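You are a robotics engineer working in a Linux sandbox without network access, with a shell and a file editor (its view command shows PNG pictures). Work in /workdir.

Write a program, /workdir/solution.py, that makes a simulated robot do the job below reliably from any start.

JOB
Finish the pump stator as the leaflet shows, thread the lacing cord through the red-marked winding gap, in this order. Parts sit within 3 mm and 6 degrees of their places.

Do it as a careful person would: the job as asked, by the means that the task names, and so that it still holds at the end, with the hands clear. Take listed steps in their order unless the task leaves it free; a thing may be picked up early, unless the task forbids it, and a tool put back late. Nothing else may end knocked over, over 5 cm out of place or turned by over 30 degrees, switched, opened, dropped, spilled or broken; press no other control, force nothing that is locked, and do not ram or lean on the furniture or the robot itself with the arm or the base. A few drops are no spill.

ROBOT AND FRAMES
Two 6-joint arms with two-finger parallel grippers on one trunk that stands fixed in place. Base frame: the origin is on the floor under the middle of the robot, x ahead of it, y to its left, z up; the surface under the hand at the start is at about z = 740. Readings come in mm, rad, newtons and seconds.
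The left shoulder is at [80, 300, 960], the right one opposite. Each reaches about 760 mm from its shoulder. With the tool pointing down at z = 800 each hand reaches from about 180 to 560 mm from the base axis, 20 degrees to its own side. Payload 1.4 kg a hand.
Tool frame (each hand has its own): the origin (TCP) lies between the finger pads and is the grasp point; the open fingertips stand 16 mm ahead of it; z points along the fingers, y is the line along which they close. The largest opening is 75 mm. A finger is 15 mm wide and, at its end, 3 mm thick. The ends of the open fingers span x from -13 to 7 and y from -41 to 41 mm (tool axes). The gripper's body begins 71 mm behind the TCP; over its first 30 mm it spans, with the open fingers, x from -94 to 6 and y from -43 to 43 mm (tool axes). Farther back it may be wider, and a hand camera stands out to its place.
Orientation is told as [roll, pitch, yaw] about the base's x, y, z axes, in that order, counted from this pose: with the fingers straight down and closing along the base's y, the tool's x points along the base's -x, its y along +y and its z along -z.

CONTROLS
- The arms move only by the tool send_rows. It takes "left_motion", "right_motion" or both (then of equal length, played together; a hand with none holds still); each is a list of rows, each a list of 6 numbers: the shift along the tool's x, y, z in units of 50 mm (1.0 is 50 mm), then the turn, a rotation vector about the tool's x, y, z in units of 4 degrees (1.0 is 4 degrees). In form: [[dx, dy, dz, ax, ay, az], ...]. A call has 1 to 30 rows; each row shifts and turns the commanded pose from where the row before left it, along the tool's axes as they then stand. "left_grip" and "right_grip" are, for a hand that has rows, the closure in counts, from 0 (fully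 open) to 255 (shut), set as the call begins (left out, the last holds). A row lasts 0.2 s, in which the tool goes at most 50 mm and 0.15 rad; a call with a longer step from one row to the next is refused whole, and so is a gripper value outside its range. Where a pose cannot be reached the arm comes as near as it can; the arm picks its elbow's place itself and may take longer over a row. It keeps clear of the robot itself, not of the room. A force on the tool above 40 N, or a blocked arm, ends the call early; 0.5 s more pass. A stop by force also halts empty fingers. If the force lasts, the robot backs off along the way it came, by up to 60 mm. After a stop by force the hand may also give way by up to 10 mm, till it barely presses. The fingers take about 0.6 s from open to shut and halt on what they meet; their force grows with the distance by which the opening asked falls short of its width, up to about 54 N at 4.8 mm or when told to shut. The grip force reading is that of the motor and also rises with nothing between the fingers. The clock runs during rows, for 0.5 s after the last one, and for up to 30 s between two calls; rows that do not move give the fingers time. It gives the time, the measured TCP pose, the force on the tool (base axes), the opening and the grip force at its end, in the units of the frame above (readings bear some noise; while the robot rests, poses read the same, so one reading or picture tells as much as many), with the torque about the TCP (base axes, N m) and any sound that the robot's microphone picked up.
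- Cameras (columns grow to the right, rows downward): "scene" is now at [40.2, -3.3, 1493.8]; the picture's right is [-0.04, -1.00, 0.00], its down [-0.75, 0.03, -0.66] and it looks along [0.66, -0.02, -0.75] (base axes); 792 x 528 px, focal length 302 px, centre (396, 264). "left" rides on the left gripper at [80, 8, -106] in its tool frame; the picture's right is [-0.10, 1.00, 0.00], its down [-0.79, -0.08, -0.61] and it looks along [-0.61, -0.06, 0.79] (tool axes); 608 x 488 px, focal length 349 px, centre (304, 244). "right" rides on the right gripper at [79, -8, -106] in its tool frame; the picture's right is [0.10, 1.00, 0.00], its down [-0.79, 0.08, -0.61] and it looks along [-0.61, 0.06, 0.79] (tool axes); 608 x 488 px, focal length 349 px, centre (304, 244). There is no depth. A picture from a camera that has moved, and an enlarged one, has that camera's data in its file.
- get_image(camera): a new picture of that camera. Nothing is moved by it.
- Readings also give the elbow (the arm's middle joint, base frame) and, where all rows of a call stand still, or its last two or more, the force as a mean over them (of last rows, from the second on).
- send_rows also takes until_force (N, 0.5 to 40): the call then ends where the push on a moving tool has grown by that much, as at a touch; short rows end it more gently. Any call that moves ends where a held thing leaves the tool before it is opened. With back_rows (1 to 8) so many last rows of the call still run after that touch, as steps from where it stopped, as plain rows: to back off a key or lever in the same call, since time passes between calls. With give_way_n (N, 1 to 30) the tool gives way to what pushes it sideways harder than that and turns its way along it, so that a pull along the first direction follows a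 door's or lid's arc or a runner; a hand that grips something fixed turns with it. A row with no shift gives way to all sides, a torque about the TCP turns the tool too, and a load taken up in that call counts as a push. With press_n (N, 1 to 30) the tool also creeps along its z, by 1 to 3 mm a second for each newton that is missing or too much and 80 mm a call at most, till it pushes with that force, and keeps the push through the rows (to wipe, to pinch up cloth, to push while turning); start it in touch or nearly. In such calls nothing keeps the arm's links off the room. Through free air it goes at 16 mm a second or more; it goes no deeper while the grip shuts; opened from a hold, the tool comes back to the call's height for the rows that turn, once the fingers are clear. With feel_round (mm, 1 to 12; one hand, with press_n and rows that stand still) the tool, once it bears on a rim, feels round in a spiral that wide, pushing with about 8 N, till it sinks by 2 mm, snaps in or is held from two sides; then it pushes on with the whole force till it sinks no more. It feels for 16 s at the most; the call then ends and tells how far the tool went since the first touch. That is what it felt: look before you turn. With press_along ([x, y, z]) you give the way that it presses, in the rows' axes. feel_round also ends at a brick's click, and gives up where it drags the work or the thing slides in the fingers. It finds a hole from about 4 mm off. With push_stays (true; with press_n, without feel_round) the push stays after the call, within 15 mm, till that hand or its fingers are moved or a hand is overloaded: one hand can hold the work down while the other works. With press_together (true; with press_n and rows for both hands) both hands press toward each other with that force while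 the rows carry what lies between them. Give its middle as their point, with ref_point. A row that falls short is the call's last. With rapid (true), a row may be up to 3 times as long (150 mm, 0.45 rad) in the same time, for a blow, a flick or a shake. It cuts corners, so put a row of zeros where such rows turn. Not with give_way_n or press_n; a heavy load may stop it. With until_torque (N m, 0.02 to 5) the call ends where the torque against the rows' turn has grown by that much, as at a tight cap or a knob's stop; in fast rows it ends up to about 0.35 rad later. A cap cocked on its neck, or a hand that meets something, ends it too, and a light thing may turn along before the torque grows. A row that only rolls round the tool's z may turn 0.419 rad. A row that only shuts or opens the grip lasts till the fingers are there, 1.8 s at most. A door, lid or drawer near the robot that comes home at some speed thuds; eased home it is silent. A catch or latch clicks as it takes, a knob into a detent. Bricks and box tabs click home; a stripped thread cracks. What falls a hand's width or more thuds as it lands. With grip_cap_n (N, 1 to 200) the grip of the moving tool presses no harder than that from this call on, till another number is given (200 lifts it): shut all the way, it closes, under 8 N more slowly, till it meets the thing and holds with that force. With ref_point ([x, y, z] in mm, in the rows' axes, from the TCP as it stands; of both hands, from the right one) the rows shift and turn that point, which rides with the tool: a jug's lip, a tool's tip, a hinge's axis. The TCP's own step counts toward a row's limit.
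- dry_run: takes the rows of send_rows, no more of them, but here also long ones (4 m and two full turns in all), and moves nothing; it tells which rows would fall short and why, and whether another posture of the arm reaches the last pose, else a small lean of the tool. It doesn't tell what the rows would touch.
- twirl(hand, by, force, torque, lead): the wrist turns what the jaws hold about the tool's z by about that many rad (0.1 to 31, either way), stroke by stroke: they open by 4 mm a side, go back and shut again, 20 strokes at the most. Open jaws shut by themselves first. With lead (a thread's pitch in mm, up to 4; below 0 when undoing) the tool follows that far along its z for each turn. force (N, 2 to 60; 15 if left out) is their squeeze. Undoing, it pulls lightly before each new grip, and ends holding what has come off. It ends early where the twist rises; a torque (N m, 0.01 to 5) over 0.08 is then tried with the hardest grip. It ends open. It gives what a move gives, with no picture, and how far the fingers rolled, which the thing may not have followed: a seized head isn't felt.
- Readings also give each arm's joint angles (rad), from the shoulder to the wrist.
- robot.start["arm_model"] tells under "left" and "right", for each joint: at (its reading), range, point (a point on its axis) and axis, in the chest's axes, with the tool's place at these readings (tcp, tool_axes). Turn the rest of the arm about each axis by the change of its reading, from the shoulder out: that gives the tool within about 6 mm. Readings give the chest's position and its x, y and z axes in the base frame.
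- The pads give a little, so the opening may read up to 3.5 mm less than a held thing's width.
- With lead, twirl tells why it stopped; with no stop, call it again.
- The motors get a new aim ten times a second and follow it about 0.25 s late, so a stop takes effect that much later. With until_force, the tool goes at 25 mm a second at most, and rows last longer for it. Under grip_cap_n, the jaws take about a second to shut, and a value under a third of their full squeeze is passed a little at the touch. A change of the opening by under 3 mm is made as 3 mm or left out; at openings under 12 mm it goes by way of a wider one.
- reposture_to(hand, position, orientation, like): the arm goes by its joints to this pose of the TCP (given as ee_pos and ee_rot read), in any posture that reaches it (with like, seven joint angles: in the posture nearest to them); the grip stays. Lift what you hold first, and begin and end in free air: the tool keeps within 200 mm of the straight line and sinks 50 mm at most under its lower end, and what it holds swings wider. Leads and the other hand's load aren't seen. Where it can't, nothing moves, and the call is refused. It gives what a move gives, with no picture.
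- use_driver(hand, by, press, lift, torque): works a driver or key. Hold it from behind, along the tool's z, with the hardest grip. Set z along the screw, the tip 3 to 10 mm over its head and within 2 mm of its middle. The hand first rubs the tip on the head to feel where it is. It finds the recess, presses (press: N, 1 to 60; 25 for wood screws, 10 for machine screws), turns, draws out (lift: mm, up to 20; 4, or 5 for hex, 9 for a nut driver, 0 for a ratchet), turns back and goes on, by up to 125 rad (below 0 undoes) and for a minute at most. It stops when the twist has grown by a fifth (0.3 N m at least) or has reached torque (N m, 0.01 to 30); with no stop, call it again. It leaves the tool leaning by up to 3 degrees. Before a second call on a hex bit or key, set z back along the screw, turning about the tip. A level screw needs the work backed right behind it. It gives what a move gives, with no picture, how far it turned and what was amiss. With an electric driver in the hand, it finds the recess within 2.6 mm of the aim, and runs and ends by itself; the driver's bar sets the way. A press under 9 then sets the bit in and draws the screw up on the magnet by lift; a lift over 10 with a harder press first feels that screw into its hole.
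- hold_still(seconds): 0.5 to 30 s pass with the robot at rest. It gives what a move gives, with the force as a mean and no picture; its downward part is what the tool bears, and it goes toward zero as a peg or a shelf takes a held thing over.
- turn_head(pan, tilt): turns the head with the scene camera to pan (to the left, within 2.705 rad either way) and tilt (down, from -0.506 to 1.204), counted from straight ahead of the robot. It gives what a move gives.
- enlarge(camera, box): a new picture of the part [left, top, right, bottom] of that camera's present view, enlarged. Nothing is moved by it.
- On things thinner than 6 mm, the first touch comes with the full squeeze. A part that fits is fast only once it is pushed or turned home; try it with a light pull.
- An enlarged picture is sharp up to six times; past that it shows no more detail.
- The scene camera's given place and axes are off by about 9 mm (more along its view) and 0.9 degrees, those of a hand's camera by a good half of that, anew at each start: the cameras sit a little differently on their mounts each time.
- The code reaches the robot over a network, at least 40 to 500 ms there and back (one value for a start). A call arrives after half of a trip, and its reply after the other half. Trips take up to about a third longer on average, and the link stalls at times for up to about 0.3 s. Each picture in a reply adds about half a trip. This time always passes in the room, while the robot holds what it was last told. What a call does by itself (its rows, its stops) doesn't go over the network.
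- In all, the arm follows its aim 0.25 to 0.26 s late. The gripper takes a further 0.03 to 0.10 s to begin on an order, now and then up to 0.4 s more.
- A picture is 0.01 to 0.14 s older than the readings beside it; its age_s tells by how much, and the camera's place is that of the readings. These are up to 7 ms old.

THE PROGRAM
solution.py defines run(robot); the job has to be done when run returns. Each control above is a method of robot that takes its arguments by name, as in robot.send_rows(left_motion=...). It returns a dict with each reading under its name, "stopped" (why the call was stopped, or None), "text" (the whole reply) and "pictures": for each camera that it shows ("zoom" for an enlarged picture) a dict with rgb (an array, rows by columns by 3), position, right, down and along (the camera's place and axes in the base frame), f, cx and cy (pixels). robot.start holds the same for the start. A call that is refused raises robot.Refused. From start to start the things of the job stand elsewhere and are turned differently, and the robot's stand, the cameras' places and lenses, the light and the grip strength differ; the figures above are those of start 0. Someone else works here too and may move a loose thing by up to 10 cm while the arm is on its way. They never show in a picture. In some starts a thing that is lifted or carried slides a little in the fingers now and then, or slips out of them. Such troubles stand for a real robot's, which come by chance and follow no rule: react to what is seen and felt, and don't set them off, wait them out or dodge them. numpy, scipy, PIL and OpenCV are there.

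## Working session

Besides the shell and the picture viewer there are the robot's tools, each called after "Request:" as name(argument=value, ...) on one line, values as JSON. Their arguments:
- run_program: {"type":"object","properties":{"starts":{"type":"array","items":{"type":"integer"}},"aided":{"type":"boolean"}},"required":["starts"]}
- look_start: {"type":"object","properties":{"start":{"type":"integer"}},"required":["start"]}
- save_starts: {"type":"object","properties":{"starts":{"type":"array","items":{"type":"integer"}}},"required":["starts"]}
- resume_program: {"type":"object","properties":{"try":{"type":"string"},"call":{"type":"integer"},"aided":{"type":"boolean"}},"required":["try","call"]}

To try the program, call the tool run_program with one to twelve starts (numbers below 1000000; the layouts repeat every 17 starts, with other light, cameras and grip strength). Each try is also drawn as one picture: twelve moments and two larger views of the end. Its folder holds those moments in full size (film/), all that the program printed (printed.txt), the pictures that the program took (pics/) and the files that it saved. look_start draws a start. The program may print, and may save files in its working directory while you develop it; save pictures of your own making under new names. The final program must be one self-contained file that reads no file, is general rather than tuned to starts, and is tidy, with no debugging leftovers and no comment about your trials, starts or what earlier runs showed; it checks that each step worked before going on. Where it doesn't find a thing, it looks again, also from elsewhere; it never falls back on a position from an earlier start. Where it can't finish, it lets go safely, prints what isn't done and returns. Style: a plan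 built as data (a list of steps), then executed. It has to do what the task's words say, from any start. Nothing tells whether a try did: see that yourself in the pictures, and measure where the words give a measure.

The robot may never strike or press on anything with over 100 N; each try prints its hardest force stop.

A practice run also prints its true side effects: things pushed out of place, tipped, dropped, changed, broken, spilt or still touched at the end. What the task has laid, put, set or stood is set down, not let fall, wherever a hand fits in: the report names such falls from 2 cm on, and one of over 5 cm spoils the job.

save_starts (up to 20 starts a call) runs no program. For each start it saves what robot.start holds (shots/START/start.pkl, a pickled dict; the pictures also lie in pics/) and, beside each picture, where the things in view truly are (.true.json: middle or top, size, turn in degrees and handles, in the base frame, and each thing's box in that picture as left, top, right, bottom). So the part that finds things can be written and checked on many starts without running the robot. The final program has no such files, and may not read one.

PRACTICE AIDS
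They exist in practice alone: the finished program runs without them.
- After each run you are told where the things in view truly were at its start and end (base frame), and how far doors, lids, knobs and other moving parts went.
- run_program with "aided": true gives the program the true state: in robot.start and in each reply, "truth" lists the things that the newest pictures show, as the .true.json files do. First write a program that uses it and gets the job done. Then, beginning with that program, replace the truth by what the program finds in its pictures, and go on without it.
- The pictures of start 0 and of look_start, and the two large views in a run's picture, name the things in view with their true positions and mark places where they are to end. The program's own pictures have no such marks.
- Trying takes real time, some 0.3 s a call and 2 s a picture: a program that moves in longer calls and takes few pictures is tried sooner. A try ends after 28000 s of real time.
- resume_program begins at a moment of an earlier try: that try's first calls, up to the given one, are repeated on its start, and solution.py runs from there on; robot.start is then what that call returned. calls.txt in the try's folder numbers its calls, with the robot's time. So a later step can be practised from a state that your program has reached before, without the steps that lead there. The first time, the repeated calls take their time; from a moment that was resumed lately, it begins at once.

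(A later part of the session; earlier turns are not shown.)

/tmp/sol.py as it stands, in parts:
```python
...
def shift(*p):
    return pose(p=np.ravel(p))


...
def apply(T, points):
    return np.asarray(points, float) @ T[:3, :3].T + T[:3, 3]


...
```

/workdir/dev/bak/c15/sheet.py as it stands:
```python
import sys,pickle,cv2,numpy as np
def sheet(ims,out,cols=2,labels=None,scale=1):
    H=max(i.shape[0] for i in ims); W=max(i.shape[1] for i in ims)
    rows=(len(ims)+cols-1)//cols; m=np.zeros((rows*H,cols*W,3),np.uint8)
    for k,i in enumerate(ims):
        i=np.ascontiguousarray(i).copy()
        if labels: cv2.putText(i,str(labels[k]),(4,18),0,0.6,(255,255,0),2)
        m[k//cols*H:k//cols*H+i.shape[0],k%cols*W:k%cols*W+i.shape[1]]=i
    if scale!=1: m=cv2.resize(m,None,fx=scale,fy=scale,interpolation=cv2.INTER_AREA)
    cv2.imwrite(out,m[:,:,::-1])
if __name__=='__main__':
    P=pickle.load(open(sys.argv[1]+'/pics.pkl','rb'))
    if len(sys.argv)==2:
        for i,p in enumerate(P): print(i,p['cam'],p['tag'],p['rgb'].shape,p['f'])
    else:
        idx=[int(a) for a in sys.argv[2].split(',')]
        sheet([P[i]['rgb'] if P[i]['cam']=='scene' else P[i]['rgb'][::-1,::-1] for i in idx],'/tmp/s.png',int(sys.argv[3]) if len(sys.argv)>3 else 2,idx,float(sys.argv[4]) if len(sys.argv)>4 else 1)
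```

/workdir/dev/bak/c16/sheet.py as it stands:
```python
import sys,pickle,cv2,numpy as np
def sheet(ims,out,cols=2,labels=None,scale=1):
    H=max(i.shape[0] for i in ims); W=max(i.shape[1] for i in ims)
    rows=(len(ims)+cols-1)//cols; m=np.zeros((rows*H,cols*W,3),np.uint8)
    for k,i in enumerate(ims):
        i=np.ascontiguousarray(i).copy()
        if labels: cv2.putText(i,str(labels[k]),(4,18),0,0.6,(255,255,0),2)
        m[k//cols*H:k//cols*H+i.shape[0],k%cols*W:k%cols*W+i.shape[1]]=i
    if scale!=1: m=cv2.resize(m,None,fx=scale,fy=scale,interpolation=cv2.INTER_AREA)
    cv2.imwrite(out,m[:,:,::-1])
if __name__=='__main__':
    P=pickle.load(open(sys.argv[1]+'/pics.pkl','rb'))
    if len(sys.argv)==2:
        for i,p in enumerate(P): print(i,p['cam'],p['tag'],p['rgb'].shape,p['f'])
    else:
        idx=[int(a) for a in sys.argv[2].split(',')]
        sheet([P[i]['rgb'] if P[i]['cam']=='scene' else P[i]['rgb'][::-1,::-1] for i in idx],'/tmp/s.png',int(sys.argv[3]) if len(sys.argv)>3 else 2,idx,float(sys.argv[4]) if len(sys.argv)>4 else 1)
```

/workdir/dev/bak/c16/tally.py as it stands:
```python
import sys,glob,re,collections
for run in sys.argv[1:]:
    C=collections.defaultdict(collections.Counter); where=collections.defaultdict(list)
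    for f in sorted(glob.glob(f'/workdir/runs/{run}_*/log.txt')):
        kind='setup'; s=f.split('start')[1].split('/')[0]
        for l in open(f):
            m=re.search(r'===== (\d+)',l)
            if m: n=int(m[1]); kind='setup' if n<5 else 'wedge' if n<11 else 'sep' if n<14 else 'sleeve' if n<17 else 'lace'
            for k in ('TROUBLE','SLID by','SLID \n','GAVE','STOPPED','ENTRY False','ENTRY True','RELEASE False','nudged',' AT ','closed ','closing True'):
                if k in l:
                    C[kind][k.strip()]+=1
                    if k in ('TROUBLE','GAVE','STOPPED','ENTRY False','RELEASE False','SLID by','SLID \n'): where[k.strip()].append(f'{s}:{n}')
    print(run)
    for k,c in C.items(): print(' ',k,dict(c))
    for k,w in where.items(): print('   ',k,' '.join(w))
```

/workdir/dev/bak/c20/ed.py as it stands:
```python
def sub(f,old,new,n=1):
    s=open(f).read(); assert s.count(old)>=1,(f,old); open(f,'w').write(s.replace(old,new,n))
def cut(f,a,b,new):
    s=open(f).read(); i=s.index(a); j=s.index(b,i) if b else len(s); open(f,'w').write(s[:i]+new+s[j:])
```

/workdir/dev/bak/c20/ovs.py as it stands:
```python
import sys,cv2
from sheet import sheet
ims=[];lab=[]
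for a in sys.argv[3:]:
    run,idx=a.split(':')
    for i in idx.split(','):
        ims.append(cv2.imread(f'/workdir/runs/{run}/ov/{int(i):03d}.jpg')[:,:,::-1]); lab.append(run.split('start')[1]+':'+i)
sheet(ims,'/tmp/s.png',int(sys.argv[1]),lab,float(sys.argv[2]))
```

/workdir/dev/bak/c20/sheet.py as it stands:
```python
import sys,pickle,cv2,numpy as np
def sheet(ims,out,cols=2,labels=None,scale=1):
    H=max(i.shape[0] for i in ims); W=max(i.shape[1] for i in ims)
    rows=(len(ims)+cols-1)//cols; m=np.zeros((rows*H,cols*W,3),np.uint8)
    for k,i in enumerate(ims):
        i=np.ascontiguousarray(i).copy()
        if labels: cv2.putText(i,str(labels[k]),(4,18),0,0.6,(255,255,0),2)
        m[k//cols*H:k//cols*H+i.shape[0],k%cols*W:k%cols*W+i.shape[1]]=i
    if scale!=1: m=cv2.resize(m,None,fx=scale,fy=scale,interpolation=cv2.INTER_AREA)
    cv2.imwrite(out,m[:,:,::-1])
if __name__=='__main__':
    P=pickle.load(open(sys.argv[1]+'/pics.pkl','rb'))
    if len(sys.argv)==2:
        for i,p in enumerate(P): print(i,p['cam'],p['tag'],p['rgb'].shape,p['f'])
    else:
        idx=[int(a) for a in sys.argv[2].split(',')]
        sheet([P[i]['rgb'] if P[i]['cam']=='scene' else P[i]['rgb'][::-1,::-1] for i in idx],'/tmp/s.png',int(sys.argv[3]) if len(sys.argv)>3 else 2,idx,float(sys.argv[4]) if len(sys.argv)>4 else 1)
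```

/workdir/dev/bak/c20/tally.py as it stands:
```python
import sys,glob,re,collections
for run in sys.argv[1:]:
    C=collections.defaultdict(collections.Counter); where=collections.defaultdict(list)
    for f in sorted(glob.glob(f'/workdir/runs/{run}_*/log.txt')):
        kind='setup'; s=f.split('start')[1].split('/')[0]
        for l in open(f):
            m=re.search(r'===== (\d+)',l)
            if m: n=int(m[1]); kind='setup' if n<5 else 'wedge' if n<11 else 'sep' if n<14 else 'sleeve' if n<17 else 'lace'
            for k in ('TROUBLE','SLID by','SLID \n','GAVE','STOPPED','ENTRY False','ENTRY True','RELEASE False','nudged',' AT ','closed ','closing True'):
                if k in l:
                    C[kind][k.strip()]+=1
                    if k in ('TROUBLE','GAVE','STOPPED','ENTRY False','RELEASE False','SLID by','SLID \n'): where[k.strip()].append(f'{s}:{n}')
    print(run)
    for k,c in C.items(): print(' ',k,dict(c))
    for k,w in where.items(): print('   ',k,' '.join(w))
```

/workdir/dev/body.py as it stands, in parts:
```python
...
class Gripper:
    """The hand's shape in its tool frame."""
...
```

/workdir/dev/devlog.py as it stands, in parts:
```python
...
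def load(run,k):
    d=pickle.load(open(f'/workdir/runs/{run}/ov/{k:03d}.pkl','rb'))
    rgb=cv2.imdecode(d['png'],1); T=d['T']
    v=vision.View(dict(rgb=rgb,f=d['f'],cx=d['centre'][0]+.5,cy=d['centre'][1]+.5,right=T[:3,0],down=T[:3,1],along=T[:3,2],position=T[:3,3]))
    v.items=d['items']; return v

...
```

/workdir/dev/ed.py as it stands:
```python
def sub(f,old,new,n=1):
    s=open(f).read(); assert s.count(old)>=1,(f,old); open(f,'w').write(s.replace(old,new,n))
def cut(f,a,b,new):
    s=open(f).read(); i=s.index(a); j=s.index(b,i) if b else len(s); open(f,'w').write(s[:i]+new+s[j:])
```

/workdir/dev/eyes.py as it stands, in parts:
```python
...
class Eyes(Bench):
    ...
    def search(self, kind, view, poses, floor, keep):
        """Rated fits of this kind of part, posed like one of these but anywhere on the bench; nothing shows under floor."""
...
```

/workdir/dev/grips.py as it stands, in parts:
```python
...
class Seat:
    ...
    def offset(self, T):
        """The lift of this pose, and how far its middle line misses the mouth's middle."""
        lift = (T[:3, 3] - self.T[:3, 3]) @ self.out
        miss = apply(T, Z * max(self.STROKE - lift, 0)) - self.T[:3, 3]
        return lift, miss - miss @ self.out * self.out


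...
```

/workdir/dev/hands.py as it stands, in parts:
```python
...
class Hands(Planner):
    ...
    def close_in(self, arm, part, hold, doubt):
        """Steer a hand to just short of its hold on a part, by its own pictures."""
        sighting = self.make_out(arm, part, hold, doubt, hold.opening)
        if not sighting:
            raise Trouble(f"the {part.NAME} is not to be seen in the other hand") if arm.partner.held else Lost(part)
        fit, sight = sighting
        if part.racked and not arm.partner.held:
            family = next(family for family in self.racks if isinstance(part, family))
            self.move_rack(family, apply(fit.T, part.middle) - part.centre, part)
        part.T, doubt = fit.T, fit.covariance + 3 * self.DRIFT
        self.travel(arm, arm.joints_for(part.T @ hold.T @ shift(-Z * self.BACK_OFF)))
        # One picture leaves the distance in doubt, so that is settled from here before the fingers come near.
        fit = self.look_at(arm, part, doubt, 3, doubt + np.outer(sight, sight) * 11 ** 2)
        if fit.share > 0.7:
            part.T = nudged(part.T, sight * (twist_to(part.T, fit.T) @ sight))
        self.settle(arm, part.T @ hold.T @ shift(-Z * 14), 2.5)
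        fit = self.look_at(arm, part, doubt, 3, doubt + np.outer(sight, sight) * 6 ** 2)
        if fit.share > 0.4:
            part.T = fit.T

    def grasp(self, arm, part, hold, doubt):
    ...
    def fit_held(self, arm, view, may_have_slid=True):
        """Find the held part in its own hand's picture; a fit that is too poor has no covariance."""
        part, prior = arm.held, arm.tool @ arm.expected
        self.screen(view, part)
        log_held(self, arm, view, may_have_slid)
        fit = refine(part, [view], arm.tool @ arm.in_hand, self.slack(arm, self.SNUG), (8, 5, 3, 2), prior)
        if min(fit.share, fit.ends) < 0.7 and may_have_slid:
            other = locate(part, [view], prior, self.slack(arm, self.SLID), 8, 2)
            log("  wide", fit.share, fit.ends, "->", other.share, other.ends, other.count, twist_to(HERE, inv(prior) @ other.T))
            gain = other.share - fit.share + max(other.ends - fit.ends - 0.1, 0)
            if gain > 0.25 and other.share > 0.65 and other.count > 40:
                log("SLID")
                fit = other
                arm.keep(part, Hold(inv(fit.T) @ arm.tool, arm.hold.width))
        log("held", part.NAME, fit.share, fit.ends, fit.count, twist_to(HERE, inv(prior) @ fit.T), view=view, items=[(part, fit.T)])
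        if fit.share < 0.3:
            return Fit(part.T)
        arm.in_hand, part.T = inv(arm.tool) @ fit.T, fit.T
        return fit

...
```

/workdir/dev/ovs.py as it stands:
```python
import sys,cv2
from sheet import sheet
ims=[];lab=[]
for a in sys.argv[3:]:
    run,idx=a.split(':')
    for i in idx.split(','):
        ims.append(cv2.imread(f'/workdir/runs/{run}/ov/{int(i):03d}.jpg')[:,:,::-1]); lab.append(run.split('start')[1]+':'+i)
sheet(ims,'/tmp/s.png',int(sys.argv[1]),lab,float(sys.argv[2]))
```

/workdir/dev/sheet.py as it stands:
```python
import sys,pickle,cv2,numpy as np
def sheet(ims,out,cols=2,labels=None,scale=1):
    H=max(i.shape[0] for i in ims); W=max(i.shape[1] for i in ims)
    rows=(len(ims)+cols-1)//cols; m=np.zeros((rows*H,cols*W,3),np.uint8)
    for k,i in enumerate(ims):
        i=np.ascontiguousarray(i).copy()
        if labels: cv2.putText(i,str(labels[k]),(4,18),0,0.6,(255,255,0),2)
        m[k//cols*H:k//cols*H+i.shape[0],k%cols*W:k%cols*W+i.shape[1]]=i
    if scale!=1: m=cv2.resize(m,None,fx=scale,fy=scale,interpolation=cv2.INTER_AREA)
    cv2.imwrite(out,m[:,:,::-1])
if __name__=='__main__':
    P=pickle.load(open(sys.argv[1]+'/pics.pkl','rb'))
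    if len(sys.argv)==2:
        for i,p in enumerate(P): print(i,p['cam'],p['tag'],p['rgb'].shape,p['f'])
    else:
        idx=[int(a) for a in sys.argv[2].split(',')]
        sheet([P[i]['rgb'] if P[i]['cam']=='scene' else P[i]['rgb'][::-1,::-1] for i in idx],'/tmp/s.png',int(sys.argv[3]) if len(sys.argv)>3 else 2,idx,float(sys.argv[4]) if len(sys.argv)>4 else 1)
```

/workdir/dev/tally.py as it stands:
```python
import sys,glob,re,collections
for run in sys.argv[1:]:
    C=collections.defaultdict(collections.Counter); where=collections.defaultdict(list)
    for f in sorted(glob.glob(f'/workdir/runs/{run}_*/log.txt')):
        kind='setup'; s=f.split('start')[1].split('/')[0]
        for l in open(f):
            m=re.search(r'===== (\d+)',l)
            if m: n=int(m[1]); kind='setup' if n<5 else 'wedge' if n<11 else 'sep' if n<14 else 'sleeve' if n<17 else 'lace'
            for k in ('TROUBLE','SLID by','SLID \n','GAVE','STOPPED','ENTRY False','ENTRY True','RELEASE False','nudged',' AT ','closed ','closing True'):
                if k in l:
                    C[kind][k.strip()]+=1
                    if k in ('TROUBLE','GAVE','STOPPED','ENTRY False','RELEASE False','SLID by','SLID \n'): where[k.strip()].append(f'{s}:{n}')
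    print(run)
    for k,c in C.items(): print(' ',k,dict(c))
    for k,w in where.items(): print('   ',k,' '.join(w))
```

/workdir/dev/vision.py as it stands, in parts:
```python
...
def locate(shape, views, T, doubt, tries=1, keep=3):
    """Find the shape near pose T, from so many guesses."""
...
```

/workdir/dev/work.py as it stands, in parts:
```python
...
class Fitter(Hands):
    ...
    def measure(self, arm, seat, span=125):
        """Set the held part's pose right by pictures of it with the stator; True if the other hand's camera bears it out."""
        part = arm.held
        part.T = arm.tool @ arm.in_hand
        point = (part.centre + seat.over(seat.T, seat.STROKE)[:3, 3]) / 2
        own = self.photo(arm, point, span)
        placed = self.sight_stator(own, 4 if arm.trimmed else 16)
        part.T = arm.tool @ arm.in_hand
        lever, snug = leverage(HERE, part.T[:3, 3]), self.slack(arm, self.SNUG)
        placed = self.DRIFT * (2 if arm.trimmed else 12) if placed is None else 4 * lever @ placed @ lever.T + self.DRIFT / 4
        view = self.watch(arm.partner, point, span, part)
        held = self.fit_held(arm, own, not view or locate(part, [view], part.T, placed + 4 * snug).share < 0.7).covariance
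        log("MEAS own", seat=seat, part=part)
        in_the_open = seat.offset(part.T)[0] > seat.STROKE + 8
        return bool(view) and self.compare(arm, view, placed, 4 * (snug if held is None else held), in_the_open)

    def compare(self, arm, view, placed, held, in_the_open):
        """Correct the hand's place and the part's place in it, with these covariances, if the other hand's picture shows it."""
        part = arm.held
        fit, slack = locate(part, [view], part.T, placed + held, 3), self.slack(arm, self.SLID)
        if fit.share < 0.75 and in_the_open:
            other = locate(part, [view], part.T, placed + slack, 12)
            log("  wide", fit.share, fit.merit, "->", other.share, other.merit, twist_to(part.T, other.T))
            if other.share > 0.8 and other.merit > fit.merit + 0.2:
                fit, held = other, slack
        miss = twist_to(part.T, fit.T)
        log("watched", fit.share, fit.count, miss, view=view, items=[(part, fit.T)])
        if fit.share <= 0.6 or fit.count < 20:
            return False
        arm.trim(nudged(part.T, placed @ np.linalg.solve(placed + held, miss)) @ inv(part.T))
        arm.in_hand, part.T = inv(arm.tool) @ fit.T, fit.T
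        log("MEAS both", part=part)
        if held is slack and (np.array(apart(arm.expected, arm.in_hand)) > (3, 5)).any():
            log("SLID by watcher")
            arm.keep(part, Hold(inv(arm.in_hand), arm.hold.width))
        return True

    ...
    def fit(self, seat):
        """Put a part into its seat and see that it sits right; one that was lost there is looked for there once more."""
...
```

```bash
cd /workdir/dev; rm -rf ../runs/071*/pics; mkdir -p bak/c21; cp *.py bak/c21; cat > mstat.py <<'EOF'
"""mstat.py RUNNO: error of the measured place of held parts, own camera and both"""
import glob,re,sys,numpy as np,collections,pickle
rows=[]; C=collections.Counter(); E=collections.defaultdict(list)
for n in sys.argv[1:]:
  for f in sorted(glob.glob(f'/workdir/runs/{n}_*/log.txt')):
    step=-1; run=f.split('/')[-2]
    for l in open(f):
        m=re.search(r'===== (\d+) (.*?) cpu',l)
        if m: step=int(m[1]); kind='wedge' if step<11 else 'sep' if step<14 else m[2].split()[0] if step<17 else 'bodkin'
        m=re.search(r' watched (\S+) (\d+).*\[ov(\d+)\]',l)
        if m: rows[-1]['w']=(float(m[1]),int(m[2]),int(m[3]))
        m=re.search(r'MEAS (own|both) lift (\S+) err (\[(.*?)\]|None)',l)
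        if m:
            v=np.array(m[4].split(),float) if m[4] else np.full(3,np.nan)
            if m[1]=='own': rows.append(dict(run=run,step=step,kind=kind,lift=float(m[2]),own=v,both=None,w=None))
            else: rows[-1]['both']=v
        m=re.search(r' (SURE|ENTRY|RELEASE) (\w+)',l)
        if m:
            C[kind,m[1],m[2]]+=1
            if m[2]=='False': E[kind,m[1]].append(f'{run[9:]}:{step}')
pickle.dump(rows,open('/tmp/rows.pkl','wb'))
P=[50,90,97,100]
def pc(a): return np.nanpercentile(a,P).round(1) if len(a) else None
for kind in dict.fromkeys(r['kind'] for r in rows):
    print(kind,{k[1]+k[2][0]:v for k,v in C.items() if k[0]==kind},{k[1]:v for k,v in E.items() if k[0]==kind})
    for nm,lo,hi in (('high',25,99),('mouth',-2,25),('in',-99,-2)):
        R=[r for r in rows if r['kind']==kind and lo<r['lift']<=hi]; A=[r for r in R if r['both'] is not None]
        print('  ',nm,len(R),'viewed',sum(r['w'] is not None for r in R),'accepted',len(A),'own',pc([np.hypot(*r['own'][:2]) for r in R]),'both',pc([np.hypot(*r['both'][:2]) for r in A]))
EOF
./py mstat.py 071; ./py tally.py 071 | head -40 | cut -c1-220
```

```text
wedge {'SURET': 74, 'ENTRYT': 72, 'RELEASET': 72, 'ENTRYF': 2, 'SUREF': 3} {'ENTRY': ['402:10', '407:10'], 'SURE': ['409:10', '410:10', '411:9']}
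   high 75 viewed 75 accepted 75 own [1.2 2.  2.8 5.4] both [0.5 0.7 0.9 1.1]
   mouth 189 viewed 189 accepted 175 own [1.  1.7 2.  3.1] both [0.4 0.6 0.8 1.1]
   in 144 viewed 144 accepted 102 own [0.6 1.2 1.8 2.3] both [0.4 0.7 0.9 5.5]
sep {'SURET': 38, 'ENTRYT': 36, 'RELEASET': 36, 'ENTRYF': 2} {'ENTRY': ['415:11', '415:13']}
   high 36 viewed 36 accepted 36 own [ 1.6  3.   9.6 10. ] both [1.1 1.6 2.8 3.4]
   mouth 130 viewed 130 accepted 130 own [1.6 2.7 3.2 5.1] both [1.2 1.8 2.6 3.4]
   in 72 viewed 72 accepted 72 own [1.1 1.6 1.9 2.1] both [1.  1.6 2.  2.1]
red {'SURET': 13, 'ENTRYT': 12, 'RELEASET': 12, 'ENTRYF': 1} {'ENTRY': ['402:14']}
   high 12 viewed 12 accepted 12 own [2.3 3.8 4.2 4.4] both [1.3 2.  2.4 2.6]
   mouth 44 viewed 44 accepted 44 own [0.6 1.  1.8 2.4] both [0.5 0.8 1.4 2.3]
   in 24 viewed 24 accepted 24 own [0.6 1.2 1.5 1.8] both [0.4 0.8 0.9 0.9]
yellow {'SURET': 12, 'ENTRYT': 12, 'RELEASET': 12} {}
   high 12 viewed 12 accepted 12 own [2.3 2.7 2.8 2.9] both [0.7 1.9 2.3 2.4]
   mouth 43 viewed 43 accepted 43 own [0.7 1.  1.3 1.4] both [0.4 0.8 0.9 1.1]
   in 24 viewed 24 accepted 23 own [0.7 1.1 1.2 1.3] both [0.5 0.9 1.1 1.1]
blue {'SURET': 13, 'ENTRYT': 12, 'RELEASET': 12, 'ENTRYF': 1} {'ENTRY': ['409:16']}
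   high 12 viewed 12 accepted 12 own [1.9 2.7 3.2 3.4] both [0.8 1.8 1.9 1.9]
   mouth 50 viewed 50 accepted 50 own [0.5 1.  1.5 1.8] both [0.5 0.7 0.9 1.8]
   in 25 viewed 25 accepted 24 own [0.5 0.8 1.  1. ] both [0.4 0.7 0.8 0.8]
bodkin {'SURET': 12, 'ENTRYT': 12, 'RELEASET': 12} {}
   high 12 viewed 12 accepted 12 own [0.9 1.7 2.5 3. ] both [0.8 3.1 4.4 4.9]
   mouth 29 viewed 29 accepted 28 own [1.1 3.4 3.8 3.8] both [0.8 4.6 5.1 5.3]
   in 24 viewed 24 accepted 21 own [0.6 2.1 4.1 4.7] both [0.6 2.1 3.5 4.8]
071
  wedge {'closed': 82, 'AT': 108, 'ENTRY True': 72, 'ENTRY False': 2, 'closing True': 10}
  sep {'closed': 50, 'AT': 88, 'ENTRY True': 36, 'SLID': 2, 'closing True': 14, 'nudged': 12, 'ENTRY False': 2}
  sleeve {'closed': 36, 'AT': 96, 'ENTRY True': 36, 'ENTRY False': 2, 'SLID': 1}
  lace {'closed': 25, 'AT': 17, 'ENTRY True': 12, 'TROUBLE': 1, 'nudged': 1}
    SLID 373:12 408:12 408:16
    ENTRY False 402:10 402:14 407:10 409:16 415:11 415:13
    TROUBLE 415:18
```

```bash
cd /workdir/dev; cat > t_.py <<'EOF'
import pickle,numpy as np
rows=pickle.load(open('/tmp/rows.pkl','rb'))
for r in rows:
    if r['both'] is not None and np.hypot(*r['both'][:2])>2.9 or (r['kind']=='wedge' and r['both'] is None and -2<r['lift']<25) or np.isnan(r['own'][0]):
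        print(r['run'][9:],r['step'],r['lift'],r['own'],r['both'],r['w'])
EOF
./py t_.py | grep -v "nan nan nan\] \[nan" | head -50; grep -n "TROUBLE" -B6 -A3 ../runs/071_start415/log.txt | cut -c1-180
```

```text
405 8 -0.13 [ 1.61  0.12 -0.14] None (0.51, 23, 139)
405 10 4.37 [ 0.77 -0.36 -0.64] None (0.59, 33, 209)
406 18 40.57 [ 1.02  0.15 -1.48] [ 3.04  1.37 -0.37] (0.93, 53, 407)
406 18 10.31 [ 1.16  0.8  -0.97] [ 2.5   2.08 -0.76] (0.88, 88, 411)
407 9 -19.43 [ 0.02 -0.01 -0.43] [-5.46  0.45 -0.18] (0.69, 20, 168)
407 10 12.04 [-0.02 -0.22  0.04] None (0.55, 36, 206)
408 11 43.56 [ 7.36 -6.72  0.34] [ 2.69  2.04 -1.08] (0.94, 130, 235)
409 9 9.16 [ 1.89  0.07 -0.86] None (0.57, 48, 139)
409 9 5.12 [ 2.14  0.11 -0.88] None (0.57, 40, 147)
409 9 4.26 [ 1.56 -0.05 -0.74] None (0.56, 40, 151)
409 10 10.68 [ 1.45  0.3  -0.32] None (0.58, 34, 176)
409 10 5.24 [ 1.13 -0.35 -0.76] None (0.42, 22, 180)
410 10 2.99 [ 0.95 -0.46 -0.01] None (0.58, 28, 177)
410 10 2.94 [ 0.67 -0.5  -0.06] None (0.52, 25, 181)
410 10 4.54 [ 0.75 -0.41 -0.46] None (0.57, 29, 185)
410 10 4.4 [ 1.08 -0.27 -0.6 ] None (0.52, 28, 189)
411 9 4.56 [ 0.96 -0.41 -0.44] None (0.51, 26, 153)
411 9 2.1 [0.82 0.07 0.1 ] None (0.57, 28, 157)
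415 11 4.15 [ 0.74  2.31 -0.86] [ 0.61  3.16 -0.73] (0.8, 96, 219)
415 11 3.24 [ 1.09  2.22 -0.76] [ 0.97  2.75 -0.17] (0.81, 96, 223)
415 11 3.59 [ 0.96  2.57 -0.42] [ 0.94  3.22 -0.1 ] (0.78, 93, 240)
415 18 40.37 [ 2.93  0.46 -3.83] [ 3.37  3.54 -3.01] (0.83, 50, 508)
415 18 11.11 [ 3.34  0.14 -3.66] [ 3.09  3.06 -3.46] (0.84, 86, 512)
415 18 5.24 [ 3.79  0.4  -3.99] [ 3.59  3.37 -3.8 ] (0.8, 81, 516)
415 18 5.4 [ 3.24  0.79 -3.5 ] [ 3.76  3.78 -3.28] (0.74, 74, 524)
415 18 5.51 [ 3.35  1.17 -3.22] [ 3.21  3.94 -3.12] (0.8, 82, 528)
415 18 5.54 [ 3.38  0.03 -3.45] [ 3.39  2.96 -3.25] (0.73, 74, 532)
415 18 -7.66 [ 3.    3.59 -3.02] [ 3.2   3.56 -3.05] (0.78, 61, 536)
1657- 1927 c808 t1278 stator left 0.82 276 [ 0.46 -0.45 -0.7  -0.04  0.08 -0.05] [ov541]
1658- 1929 c809 t1278 stator right 0.75 80 [-0.19 -0.23  0.2   0.11  0.04 -0.08] [ov542]
1659- 1958 c809 t1278 SEATED 0.54 65 [-10.61  -7.79  12.35  -5.8   18.05  -0.9 ] 
1660- 1958 c809 t1278 examine left [ov543]
1661- 1958 c809 t1278 examine right [ov544]
1662- 1958 c809 t1278 TRUTH lbo a-139.3 r56.7 z7 t18 y-130 
1663: 1973 c810 t1278 TROUBLE no finger reaches the lacing bodkin Traceback (most recent call last):
1664-  File "/workdir/dev/job.py", line 65, in attempt
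1665-    return step.action(self, *step.arguments)
1666-           ~~~~~~~~~~~^^^^^^^^^^^^^^^^^^^^^^^
```

```bash
cd /workdir/dev; sed -n '/===== 18/,/===== 20/p' ../runs/071_start415/log.txt | grep -v "  lead\|  settle\|CHECKP\|^  *File\|^    " | cut -c1-170 | head -90; ./py ovs.py 4 0.62 071_start415:501,502,503,507,508,511,512,516,535,536,543,544
```

```text
 1736 c747 t1182 ===== 18 bodkin in the marked gap cpu 274 MB 158 
 1758 c747 t1182 chain 7.34 [('right', 142)] 12.00 
 1758 c747 t1182 vantage right 1.00 1 [-94.21 -20.73 170.38] 
 1759 c747 t1182 route [0, 1] 1.69 14 25 
 1765 c748 t1195 arrived [ 0.58 -1.24  4.09  0.4  -0.4  -0.11] False 
 1766 c749 t1195 look right lacing bodkin 0.70 105 [ 1.24 -0.31 -1.32  0.17 -0.47 -0.2 ] [0.66 0.32 1.24] [ov499]
 1766 c749 t1195 vantage right 1.00 1 [-65.   -10.75 159.96] 
 1769 c749 t1195 route [0, 10, 1] 2.61 14 25 
 1772 c750 t1203 arrived [-0.63 -1.97 -2.61 -0.29 -0.35  0.07] False 
 1774 c751 t1203 look right lacing bodkin 0.72 108 [ 3.2  -0.88 -2.05 -0.66  3.07 -1.53] [0.66 0.38 1.6 ] [ov500]
 1775 c751 t1203 route [0, 88, 1] 2.62 14 25 
 1777 c752 t1208 arrived [-1.09 -0.77 -2.46  0.47  0.14 -0.27] False 
 1779 c753 t1208   wide 0.60 -> 0.52 62 [-2.07 -0.41  1.53  0.31  0.06 -0.1 ] 
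 1779 c753 t1208 look right lacing bodkin 0.60 69 [-2.12  0.16  1.19  0.68 -0.02 -0.09] [0.26 1.28 0.64] [ov501]
 1783 c756 t1212   wide 0.42 -> 0.43 39 [-1.18 -0.9  -2.46 -3.57 -1.04 -1.79] 
 1783 c756 t1212 look right lacing bodkin 0.42 40 [-1.28 -1.59 -2.09 -3.47 -1.15 -1.57] [0.72 1.31 0.6 ] [ov502]
 1785 c758 t1215 closing False [-0.36 -0.79 -0.    0.07 -0.28 -0.01] 
 1787 c759 t1217 closed 3.50 [-0.5  -0.58  0.37  0.12 -0.1  -0.1 ] [ 0.27 -0.34  0.49] 
 1792 c761 t1220   wide 0.71 0.46 -> 0.59 0.42 17 [ 0.43 -0.02  0.17 -0.01 -0.17 -0.02] 
 1792 c761 t1220 held lacing bodkin 0.71 0.46 12 [ 1.46 -0.02  0.25 -0.   -1.2  -0.  ] [ov503]
 1793 c761 t1220 chain 4.07 [('right', 204)] 12.00 
 1794 c761 t1220 route [0, 1] 1.52 14 25 
 1800 c762 t1224 arrived [ 0.15 -0.37  2.37  0.24 -0.34 -0.07] False 
 1800 c762 t1224 vantage left 1.00 1 [-111.35  177.93  233.33] 
 1800 c762 t1224 route [0, 1] 1.59 14 25 
 1803 c763 t1226 arrived [-0.12  1.05 -1.68 -0.28  0.22  0.18] False 
 1811 c764 t1226 stator left 0.67 322 [-3.14 -1.94  1.14 -0.47  0.26  0.14] [ov504]
 1819 c765 t1226 stator right 0.77 75 [-1.41  1.5  -1.34 -0.07  0.08 -0.11] [ov505]
 1822 c766 t1226 stator left 0.71 278 [-0.15  0.1   0.17 -0.    0.05  0.02] [ov506]
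 1823 c766 t1226 held lacing bodkin 0.76 0.39 13 [ 1.59  0.03  0.34  0.   -1.61  0.04] [ov507]
 1823 c766 t1226 MEAS own lift 40.37 err [ 2.93  0.46 -3.83] 
 1824 c766 t1226 watched 0.83 50 [ 3.05 -3.71  1.   -0.25 -0.71 -3.34] [ov508]
 1824 c766 t1226 MEAS both lift 40.84 err [ 3.37  3.54 -3.01] 
 1836 c772 t1237 stator right 0.85 88 [ 1.34 -0.92  0.46 -0.13  0.16  0.03] [ov509]
 1838 c773 t1237 stator left 0.69 118 [-0.38 -0.05  0.3  -0.05 -0.08  0.01] [ov510]
 1839 c773 t1237 held lacing bodkin 0.81 0.51 13 [ 1.53  0.1   0.25  0.01 -1.34  0.1 ] [ov511]
 1839 c773 t1237 MEAS own lift 11.11 err [ 3.34  0.14 -3.66] 
 1840 c773 t1237 watched 0.84 86 [ 4.09 -3.7   0.48  0.06 -0.72 -5.11] [ov512]
 1840 c773 t1237 MEAS both lift 10.83 err [ 3.09  3.06 -3.46] 
 1847 c776 t1241 stator right 0.86 92 [ 1.2  -0.94 -0.05 -0.09  0.07 -0.14] [ov513]
 1849 c777 t1241 stator left 0.68 116 [-0.07  0.05  0.1  -0.01 -0.06  0.02] [ov514]
 1850 c777 t1241 held lacing bodkin 0.69 0.39 11 [ 1.47  0.05  0.3   0.   -1.51  0.05] [ov515]
 1850 c777 t1241 MEAS own lift 5.24 err [ 3.79  0.4  -3.99] 
 1851 c777 t1241 watched 0.80 81 [ 4.04 -3.63  0.44  0.21 -0.52 -4.87] [ov516]
 1851 c777 t1241 MEAS both lift 4.95 err [ 3.59  3.37 -3.8 ] 
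 1851 c777 t1241 AT 4.95 [-0.97  0.97  0.83] 
 1857 c779 t1244 stator right 0.92 98 [ 0.15 -0.04  0.04 -0.02  0.01 -0.06] [ov517]
 1859 c780 t1244 stator left 0.72 123 [ 0.01  0.02  0.07  0.   -0.05  0.  ] [ov518]
 1860 c780 t1244 held lacing bodkin 0.75 0.51 12 [ 1.54  0.13  0.26  0.01 -1.53  0.12] [ov519]
 1860 c780 t1244 MEAS own lift 5.18 err [ 3.74  0.57 -4.1 ] 
 1861 c780 t1244 watched 0.23 23 [ 1.33 -2.32  0.34 -0.22  0.12 -1.77] [ov520]
 1861 c780 t1244 AT 5.18 [-4.71  4.71  0.29] 
 1866 c782 t1248 stator right 0.80 94 [-0.2   0.12 -0.   -0.03  0.   -0.01] [ov521]
 1869 c783 t1248 stator left 0.70 116 [-0.01  0.03  0.03  0.01 -0.04  0.01] [ov522]
 1870 c783 t1248   wide 0.65 0.37 -> 0.76 0.44 22 [-8.28 -0.37  0.77  0.03  6.22 -0.93] 
 1870 c783 t1248 held lacing bodkin 0.65 0.37 11 [ 1.51 -0.07  0.36 -0.01 -1.52 -0.07] [ov523]
 1870 c783 t1248 MEAS own lift 5.40 err [ 3.24  0.79 -3.5 ] 
 1872 c783 t1248 watched 0.74 74 [ 3.54 -4.14  0.39  0.13 -0.37 -4.82] [ov524]
 1872 c783 t1248 MEAS both lift 5.82 err [ 3.76  3.78 -3.28] 
 1872 c783 t1248 AT 5.82 [ 3.81 -3.81 -0.79] 
 1876 c785 t1251 stator right 0.77 87 [-1.54  1.62 -0.02  0.01  0.03  0.07] [ov525]
 1878 c786 t1251 stator left 0.68 113 [-0.06  0.09  0.14 -0.01 -0.03  0.02] [ov526]
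 1878 c786 t1251 held lacing bodkin 0.62 0.35 10 [ 1.53  0.11  0.28  0.01 -1.57  0.11] [ov527]
 1878 c786 t1251 MEAS own lift 5.51 err [ 3.35  1.17 -3.22] 
 1879 c786 t1251 watched 0.80 82 [ 3.87 -3.54  0.4   0.24 -0.61 -4.88] [ov528]
 1879 c786 t1251 MEAS both lift 5.28 err [ 3.21  3.94 -3.12] 
 1879 c786 t1251 AT 5.28 [ 3.91 -3.91 -0.52] 
 1883 c788 t1254 stator right 0.85 91 [ 0.11 -0.17  0.47  0.05 -0.04  0.11] [ov529]
 1885 c789 t1254 stator left 0.69 116 [-0.09  0.04  0.03  0.02 -0.02  0.02] [ov530]
 1885 c789 t1254 held lacing bodkin 0.62 0.38 10 [ 1.57  0.04  0.32  0.   -1.62  0.05] [ov531]
 1885 c789 t1254 MEAS own lift 5.54 err [ 3.38  0.03 -3.45] 
 1886 c789 t1254 watched 0.73 74 [ 3.82 -3.71  0.39  0.04 -0.52 -4.72] [ov532]
 1886 c789 t1254 MEAS both lift 5.46 err [ 3.39  2.96 -3.25] 
 1886 c789 t1254 AT 5.46 [ 0.13 -0.13 -0.79] 
 1886 c789 t1254 SURE True 
 1897 c795 t1262 stator right 0.78 86 [-0.18 -0.12  0.11  0.03 -0.04  0.05] [ov533]
 1899 c796 t1262 stator left 0.67 108 [ 0.01  0.02  0.09 -0.01 -0.03  0.01] [ov534]
 1900 c796 t1262 held lacing bodkin 0.44 0.37 18 [-0.4   0.11 -0.17  0.01  0.58  0.07] [ov535]
 1900 c796 t1262 MEAS own lift -7.66 err [ 3.    3.59 -3.02] 
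 1900 c796 t1262 watched 0.78 61 [-0.13 -0.16  0.01 -0.01 -0.09 -0.1 ] [ov536]
 1900 c796 t1262 MEAS both lift -7.46 err [ 3.2   3.56 -3.05] 
 1900 c796 t1262 ENTRY True -7.46 [-0.41  0.41 -0.31] 
 1916 c804 t1272 stator right 0.81 97 [ 0.27  0.03  0.45  0.02 -0.01  0.05] [ov537]
 1919 c805 t1272 stator left 0.68 133 [ 0.13 -0.09 -0.12  0.02 -0.04 -0.05] [ov538]
 1920 c805 t1272   wide 0.50 0.38 -> 0.51 0.37 19 [-0.49 -0.02 -0.16 -0.    0.69 -0.06] 
 1920 c805 t1272 held lacing bodkin 0.50 0.38 19 [-0.37 -0.03 -0.11 -0.02  0.56 -0.04] [ov539]
 1920 c805 t1272 MEAS own lift -45.36 err [ 2.78  2.55 -3.44] 
 1922 c805 t1272 watched 0.58 29 [ 1.09  0.65  0.2   0.14 -0.15 -0.34] [ov540]
 1922 c805 t1272 RELEASE True ((12.642265387157389), ([-0.77,  0.77, -0.14])) 
 1927 c808 t1278 stator left 0.82 276 [ 0.46 -0.45 -0.7  -0.04  0.08 -0.05] [ov541]
```

View /tmp/s.png

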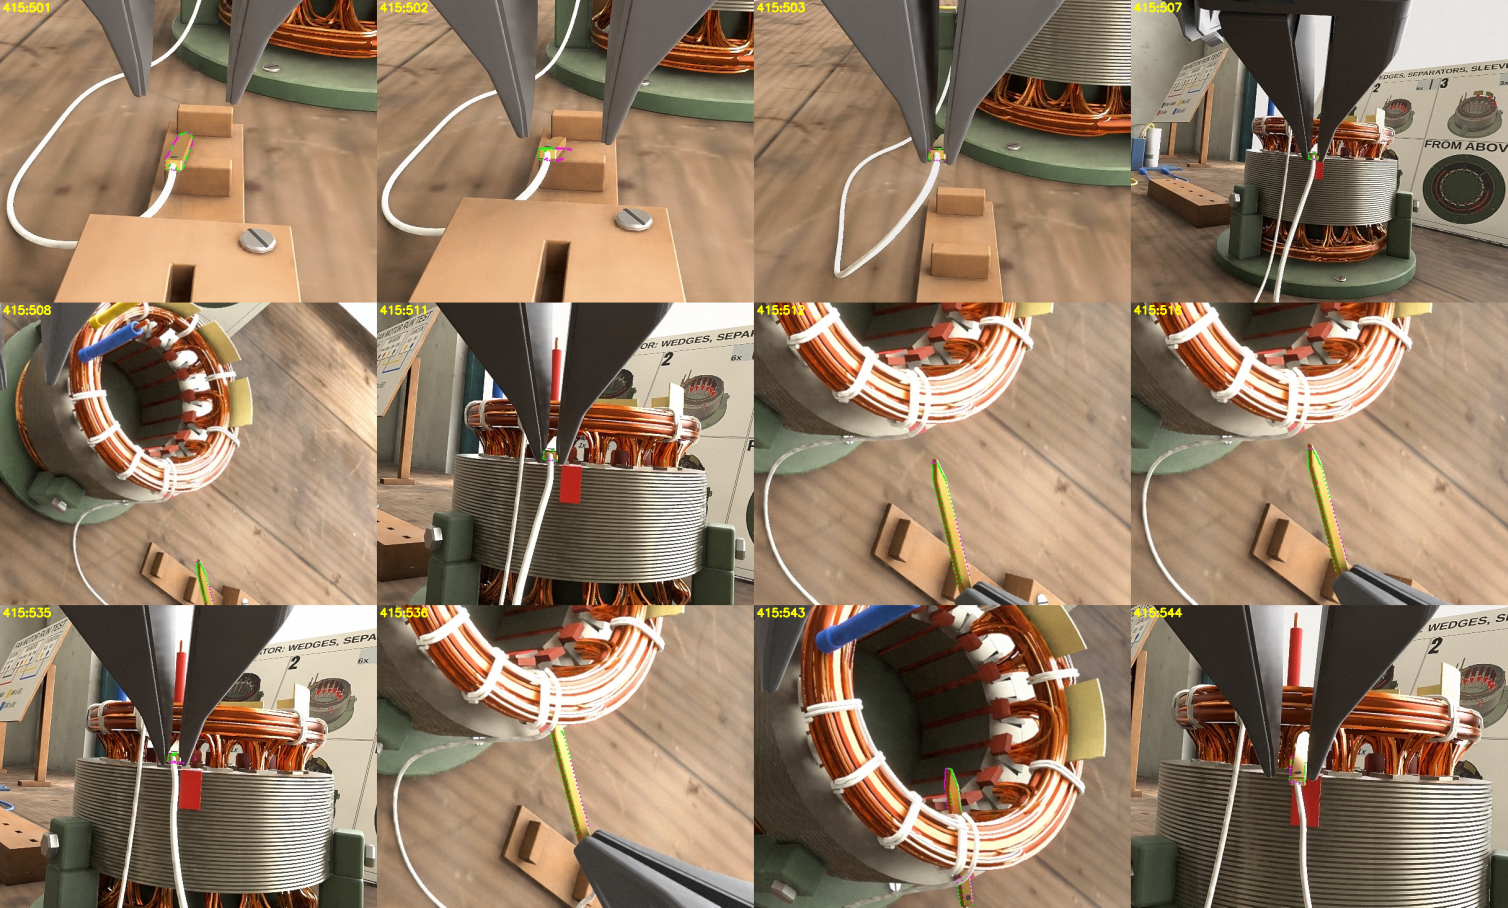

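```bash
cd /workdir/dev; for r in ../runs/071_*; do echo -n "$(basename $r) "; sed -n '/===== 18/,/===== 19/p' $r/log.txt | awk '/ chain /{c=c" "$7$8} / look /{l=l" "$8"/"$9} / held /{if(!h)h=$7"/"$8"/"$9} /MEAS both/{if($7>0){sub(/.*err/,"");e=$0}} END{print c,"|",l,"|",h,"|",e}'; done; sed -n 205,330p grips.py
```

```text
071_start373  152)]18.00 204)]18.00 |  0.94/159 0.48/34 0.41/49 | 0.54/0.24/19 |  [-0.78  0.12  0.35] 
071_start401  23)]12.00 204)]12.00 |  0.94/146 0.82/86 0.78/90 | 0.69/0.43/22 |  [ 0.79  0.56 -0.33] 
071_start402  23)]12.00 204)]12.00 |  0.73/90 0.66/67 0.52/60 | 0.69/0.43/24 |  [ 0.72  0.27 -0.18] 
071_start403  25)]9.00 204)]12.00 |  0.76/129 0.59/71 0.67/61 | 0.71/0.40/29 |  [-0.31  0.39 -0.33] 
071_start405  23)]12.00 204)]12.00 |  0.81/103 0.91/118 0.80/64 | 0.80/0.34/24 |  [ 0.4   0.72 -0.61] 
071_start406  40)]12.00 204)]12.00 |  0.78/99 0.56/60 0.33/34 | 0.71/0.57/15 |  [ 0.92  1.34 -1.49] 
071_start407  154)]15.00 204)]15.00 |  0.92/156 0.40/43 0.47/57 | 0.68/0.23/27 |  [-0.63 -0.68 -0.12] 
071_start408  23)]12.00 204)]12.00 |  0.74/126 0.78/90 0.71/56 | 0.69/0.52/27 |  [ 0.26 -0.12  0.02] 
071_start409  153)]12.00 204)]12.00 |  0.86/85 0.67/12 0.75/18 | 0.62/0.26/20 |  [ 0.2  -0.22 -0.78] 
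071_start410  23)]12.00 204)]12.00 |  0.87/139 0.85/105 0.72/54 | 0.61/0.31/19 |  [0.49 0.58 0.13] 
071_start411  80),('left', 152)]18.00 204)]15.00 |  0.81/86 0.67/63 0.71/74 0.93/140 0.79/64 0.88/105 | 0.63/0.03/39 |  [ 0.25  0.3  -0.14] 
071_start415  142)]12.00 204)]12.00 |  0.70/105 0.72/108 0.60/69 0.42/40 | 0.71/0.46/12 |  [ 3.39  2.96 -3.25] 

    def __init__(self, robot):
        super().__init__(robot)
        self.stances, self.meetings, self.finger_gaps = {}, {}, {}

    def room_at(self, arm, T, opening, part):
        return self.clearance(arm, arm.joints_for(T), opening, (part,), False)

    def delivery_cost(self, arm, hold, seat, way, part):
        """The cost of leading a part to this pose with this hold, and the lift at which to let it go."""
        mouth = seat.over(way, seat.STROKE)
        gap = self.room_at(arm, seat.over(way, seat.DROP) @ hold.T, hold.width + 3, part)
        for lift in (0, self.HOVER) if gap > 0.3 else ():
            gap = min(gap, self.room_at(arm, seat.over(mouth, lift) @ hold.T, hold.width, part))
        unseen = hidden(mouth[None, :3, 3] + seat.out * 2, (mouth @ hold.T @ arm.mount)[:3, 3], self.stator.solid).any()
        options = [(np.inf, None)]
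        for lift in np.arange(seat.DROP, seat.LEAST - 0.1, -3.0):
            T = seat.over(way, lift) @ hold.T
            gap = min(gap, self.room_at(arm, T, hold.width + 3, part)) if gap > 0.3 else gap
            if gap <= 0.3 or arm.spare(T) < 4:
                break
            options.append((8 * unseen + (lift - seat.LEAST) / 2 + scarce(gap, 3.8, 16), lift))
        return min(options, key=lambda option: option[0])

    def pick_poses(self, tool):
        return np.array([tool, tool @ shift(-Z * self.BACK_OFF), shift(Z * 45) @ tool])

    def pick_cost(self, arm, T, hold, part):
        gap = self.room_at(arm, T @ hold.T, hold.width, part)
        for tool in self.pick_poses(T @ hold.T)[:2] if gap > 0 else ():
            gap = min(gap, self.room_at(arm, tool, hold.opening, part))
        return scarce(gap + 0.5, 6, 6) if gap > 0 else np.inf

    def handover_cost(self, giver, given, taken):
        gap = self.finger_gap(giver, given, giver.partner, taken)
        return scarce(gap, 12, 50) if gap > 3 and self.meeting(giver, given, taken) is not None else np.inf

    def finger_gap(self, giver, given, taker, taken):
        """The least gap between two hands that hold the same part, or come to it or leave it."""
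        key = giver.name, given, taken
        if key not in self.finger_gaps:
            gaps = []
            for first, one, second, other in ((giver, given, taker, taken), (taker, taken, giver, given)):
                for back, opening in ((0, one.width), (0, one.opening), (self.BACK_OFF / 2, one.opening)):
                    if min(gaps, default=1) > 0:
                        balls = first.gripper.balls(opening)[::2]
                        points = apply(inv(other.T) @ one.T @ shift(-Z * back), balls[:, :3])
                        gaps.append((second.gripper.distance(points, other.width) - balls[:, 3]).min())
            self.finger_gaps[key] = min(gaps)
        return self.finger_gaps[key]

    def meeting(self, giver, given, taken):
        """A pose of the giver's tool, low over the bench's free middle, at which the other hand can take over."""
        key = giver.name, given, taken
        if key not in self.meetings:
            self.meetings[key] = self.find_meeting(giver, given, giver.partner, taken)
        return self.meetings[key]

    def find_meeting(self, giver, given, taker, taken):
        if giver.name not in self.stances:
            middle = (giver.linkage.root[:3, 3] + taker.linkage.root[:3, 3]) / 2
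            tools = np.tile(HERE, (40000, 1, 1))
            tools[:, :3, :3] = Rotation.from_quat(self.chance.normal(size=(len(tools), 4))).as_matrix()
            tools[:, :3, 3] = self.chance.uniform((-230, middle[1] - 70, 10), (-130, middle[1] + 70, 150), (len(tools), 3))
            self.stances[giver.name] = tools[np.minimum(giver.spare(tools), giver.spare(tools @ shift(-Z * self.BACK_OFF))) > 20]
        tools = self.stances[giver.name]
        others = tools @ inv(given.T) @ taken.T
        spares = np.min([giver.spare(tools), taker.spare(others), taker.spare(others @ shift(-Z * self.BACK_OFF))], 0)
        merits = np.minimum(spares, 45) - tools[:, 2, 3] / 8
        for k in [k for k in np.argsort(-merits)[:25] if spares[k] > 14]:
            own, other = giver.joints_for(tools[k]), taker.joints_for(others[k])
            if (min(self.clearance(arm, joints, 25, carrying=False) for arm, joints in ((giver, own), (taker, other))) > 25
                    and self.elbow_room(giver, own, other, (given.opening, taken.opening)) > 1):
                return tools[k]
        return None

    def chain(self, seat, parts, holder=None):
        """The cheapest chain into the seat, searched backward; costly checks wait till their turn comes."""
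        holds = {arm: holds_for(seat.kind) + [arm.hold] * (arm is holder) for arm in self.arms}
        queue, order, settled = [], itertools.count(), set()

        def offer(cost, chain, check=None):
            if cost < np.inf:
                heapq.heappush(queue, (cost, next(order), chain, check))

        ways = np.array([way for way, _ in seat.ways])
        for arm in self.arms:
            for hold in holds[arm]:
                spares = np.min([arm.spare(seat.over(ways, lift) @ hold.T) for lift in (seat.DROP, seat.STROKE + self.APPROACH)], 0)
                for (way, cost), spare in zip(seat.ways, spares):
                    if spare > 4 and abs((way @ hold.T)[2, 1]) < 0.5:
                        offer(hold.cost + cost + scarce(spare, 45, 60), Chain([(arm, hold)], way), "delivery")
        while queue:
            cost, _, chain, check = heapq.heappop(queue)
            arm, hold = chain.links[0]
            if check == "pick":
                offer(cost + self.pick_cost(arm, chain.start, hold, chain.part), chain)
            elif chain.part:
                log("chain", cost, [(arm.name, holds[arm].index(hold)) for arm, hold in chain.links], chain.lift)
                return chain
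            elif (arm, hold) in settled:
                continue
            elif check == "delivery":
                extra, lift = self.delivery_cost(arm, hold, seat, chain.way, holder and holder.held)
                offer(cost + extra, chain._replace(lift=lift))
            elif check == "handover":
                offer(cost + self.handover_cost(arm, hold, chain.links[1][1]), chain)
            else:
                settled.add((arm, hold))
                if arm is holder and hold is holder.hold:
                    offer(cost, chain._replace(part=holder.held))
                for part in [] if holder else parts:
                    for T in part.twins():
                        spare = arm.spare(self.pick_poses(T @ hold.T)).min()
                        if spare > 6:
                            offer(cost + scarce(spare, 45, 60), chain._replace(part=part, start=T), "pick")
                for before in holds[arm.partner] if len(chain.links) < 4 else ():
                    if before.T[:3, 2] @ hold.T[:3, 2] < 0.2:
                        offer(cost + self.HANDOVER + before.cost,
                              chain._replace(links=[(arm.partner, before)] + chain.links), "handover")
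        return None
```

```bash
cd /workdir/dev; cat > t2.py <<'EOF'
from ed import *
sub('hands.py',"""        if fit.share > 0.4:
            part.T = fit.T
""","""        if fit.share > 0.6:
            part.T = fit.T
        elif fit.share > 0.4:
            tip = apply(hold.T, Z * Gripper.TIP)
            part.T = shift(apply(fit.T, tip) - apply(part.T, tip)) @ part.T
""")
cut('work.py',"        held = self.fit_held(arm, own,","    def compare","""        held = self.fit_held(arm, own, not view or locate(part, [view], part.T, placed + 4 * snug).share < 0.7)
        log("MEAS own", seat=seat, part=part)
        in_the_open = seat.offset(part.T)[0] > seat.STROKE + 8
        return bool(view) and self.compare(arm, view, placed, 4 * (held.covariance if held.count > 35 else snug), in_the_open)

""")
sub('hands.py',"a fit that is too poor has no covariance.","a fit that is too poor counts as none.")
EOF
./py t2.py; sed -n '/def measure/,/def enter/p' work.py; grep -h " held " ../runs/071_*/log.txt | awk '{k=$5" "$6; n[k]++; if($9<=35)m[k]++} END{for(k in n)print k,n[k],m[k]}'; rm -rf ../runs/071*/{ov,cp}; echo '{"all":{"limit":9000,"skip":[5,6,7,8,9,10,11,12,13,14,15,16],"light":true}}' > drive.json
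```

```text
    def measure(self, arm, seat, span=125):
        """Set the held part's pose right by pictures of it with the stator; True if the other hand's camera bears it out."""
        part = arm.held
        part.T = arm.tool @ arm.in_hand
        point = (part.centre + seat.over(seat.T, seat.STROKE)[:3, 3]) / 2
        own = self.photo(arm, point, span)
        placed = self.sight_stator(own, 4 if arm.trimmed else 16)
        part.T = arm.tool @ arm.in_hand
        lever, snug = leverage(HERE, part.T[:3, 3]), self.slack(arm, self.SNUG)
        placed = self.DRIFT * (2 if arm.trimmed else 12) if placed is None else 4 * lever @ placed @ lever.T + self.DRIFT / 4
        view = self.watch(arm.partner, point, span, part)
        held = self.fit_held(arm, own, not view or locate(part, [view], part.T, placed + 4 * snug).share < 0.7)
        log("MEAS own", seat=seat, part=part)
        in_the_open = seat.offset(part.T)[0] > seat.STROKE + 8
        return bool(view) and self.compare(arm, view, placed, 4 * (held.covariance if held.count > 35 else snug), in_the_open)

    def compare(self, arm, view, placed, held, in_the_open):
        """Correct the hand's place and the part's place in it, with these covariances, if the other hand's picture shows it."""
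        part = arm.held
        fit, slack = locate(part, [view], part.T, placed + held, 3), self.slack(arm, self.SLID)
        if fit.share < 0.75 and in_the_open:
            other = locate(part, [view], part.T, placed + slack, 12)
            log("  wide", fit.share, fit.merit, "->", other.share, other.merit, twist_to(part.T, other.T))
            if other.share > 0.8 and other.merit > fit.merit + 0.2:
                fit, held = other, slack
        miss = twist_to(part.T, fit.T)
        log("watched", fit.share, fit.count, miss, view=view, items=[(part, fit.T)])
        if fit.share <= 0.6 or fit.count < 20:
            return False
        arm.trim(nudged(part.T, placed @ np.linalg.solve(placed + held, miss)) @ inv(part.T))
        arm.in_hand, part.T = inv(arm.tool) @ fit.T, fit.T
        log("MEAS both", part=part)
        if held is slack and (np.array(apart(arm.expected, arm.in_hand)) > (3, 5)).any():
            log("SLID by watcher")
            arm.keep(part, Hold(inv(arm.in_hand), arm.hold.width))
        return True

    def enter(self, arm, seat, chain, sure):
red sleeve 92 
lacing bodkin 78 77
blue sleeve 99 
yellow sleeve 91 
phase separator 303 59
slot wedge 500 47
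```

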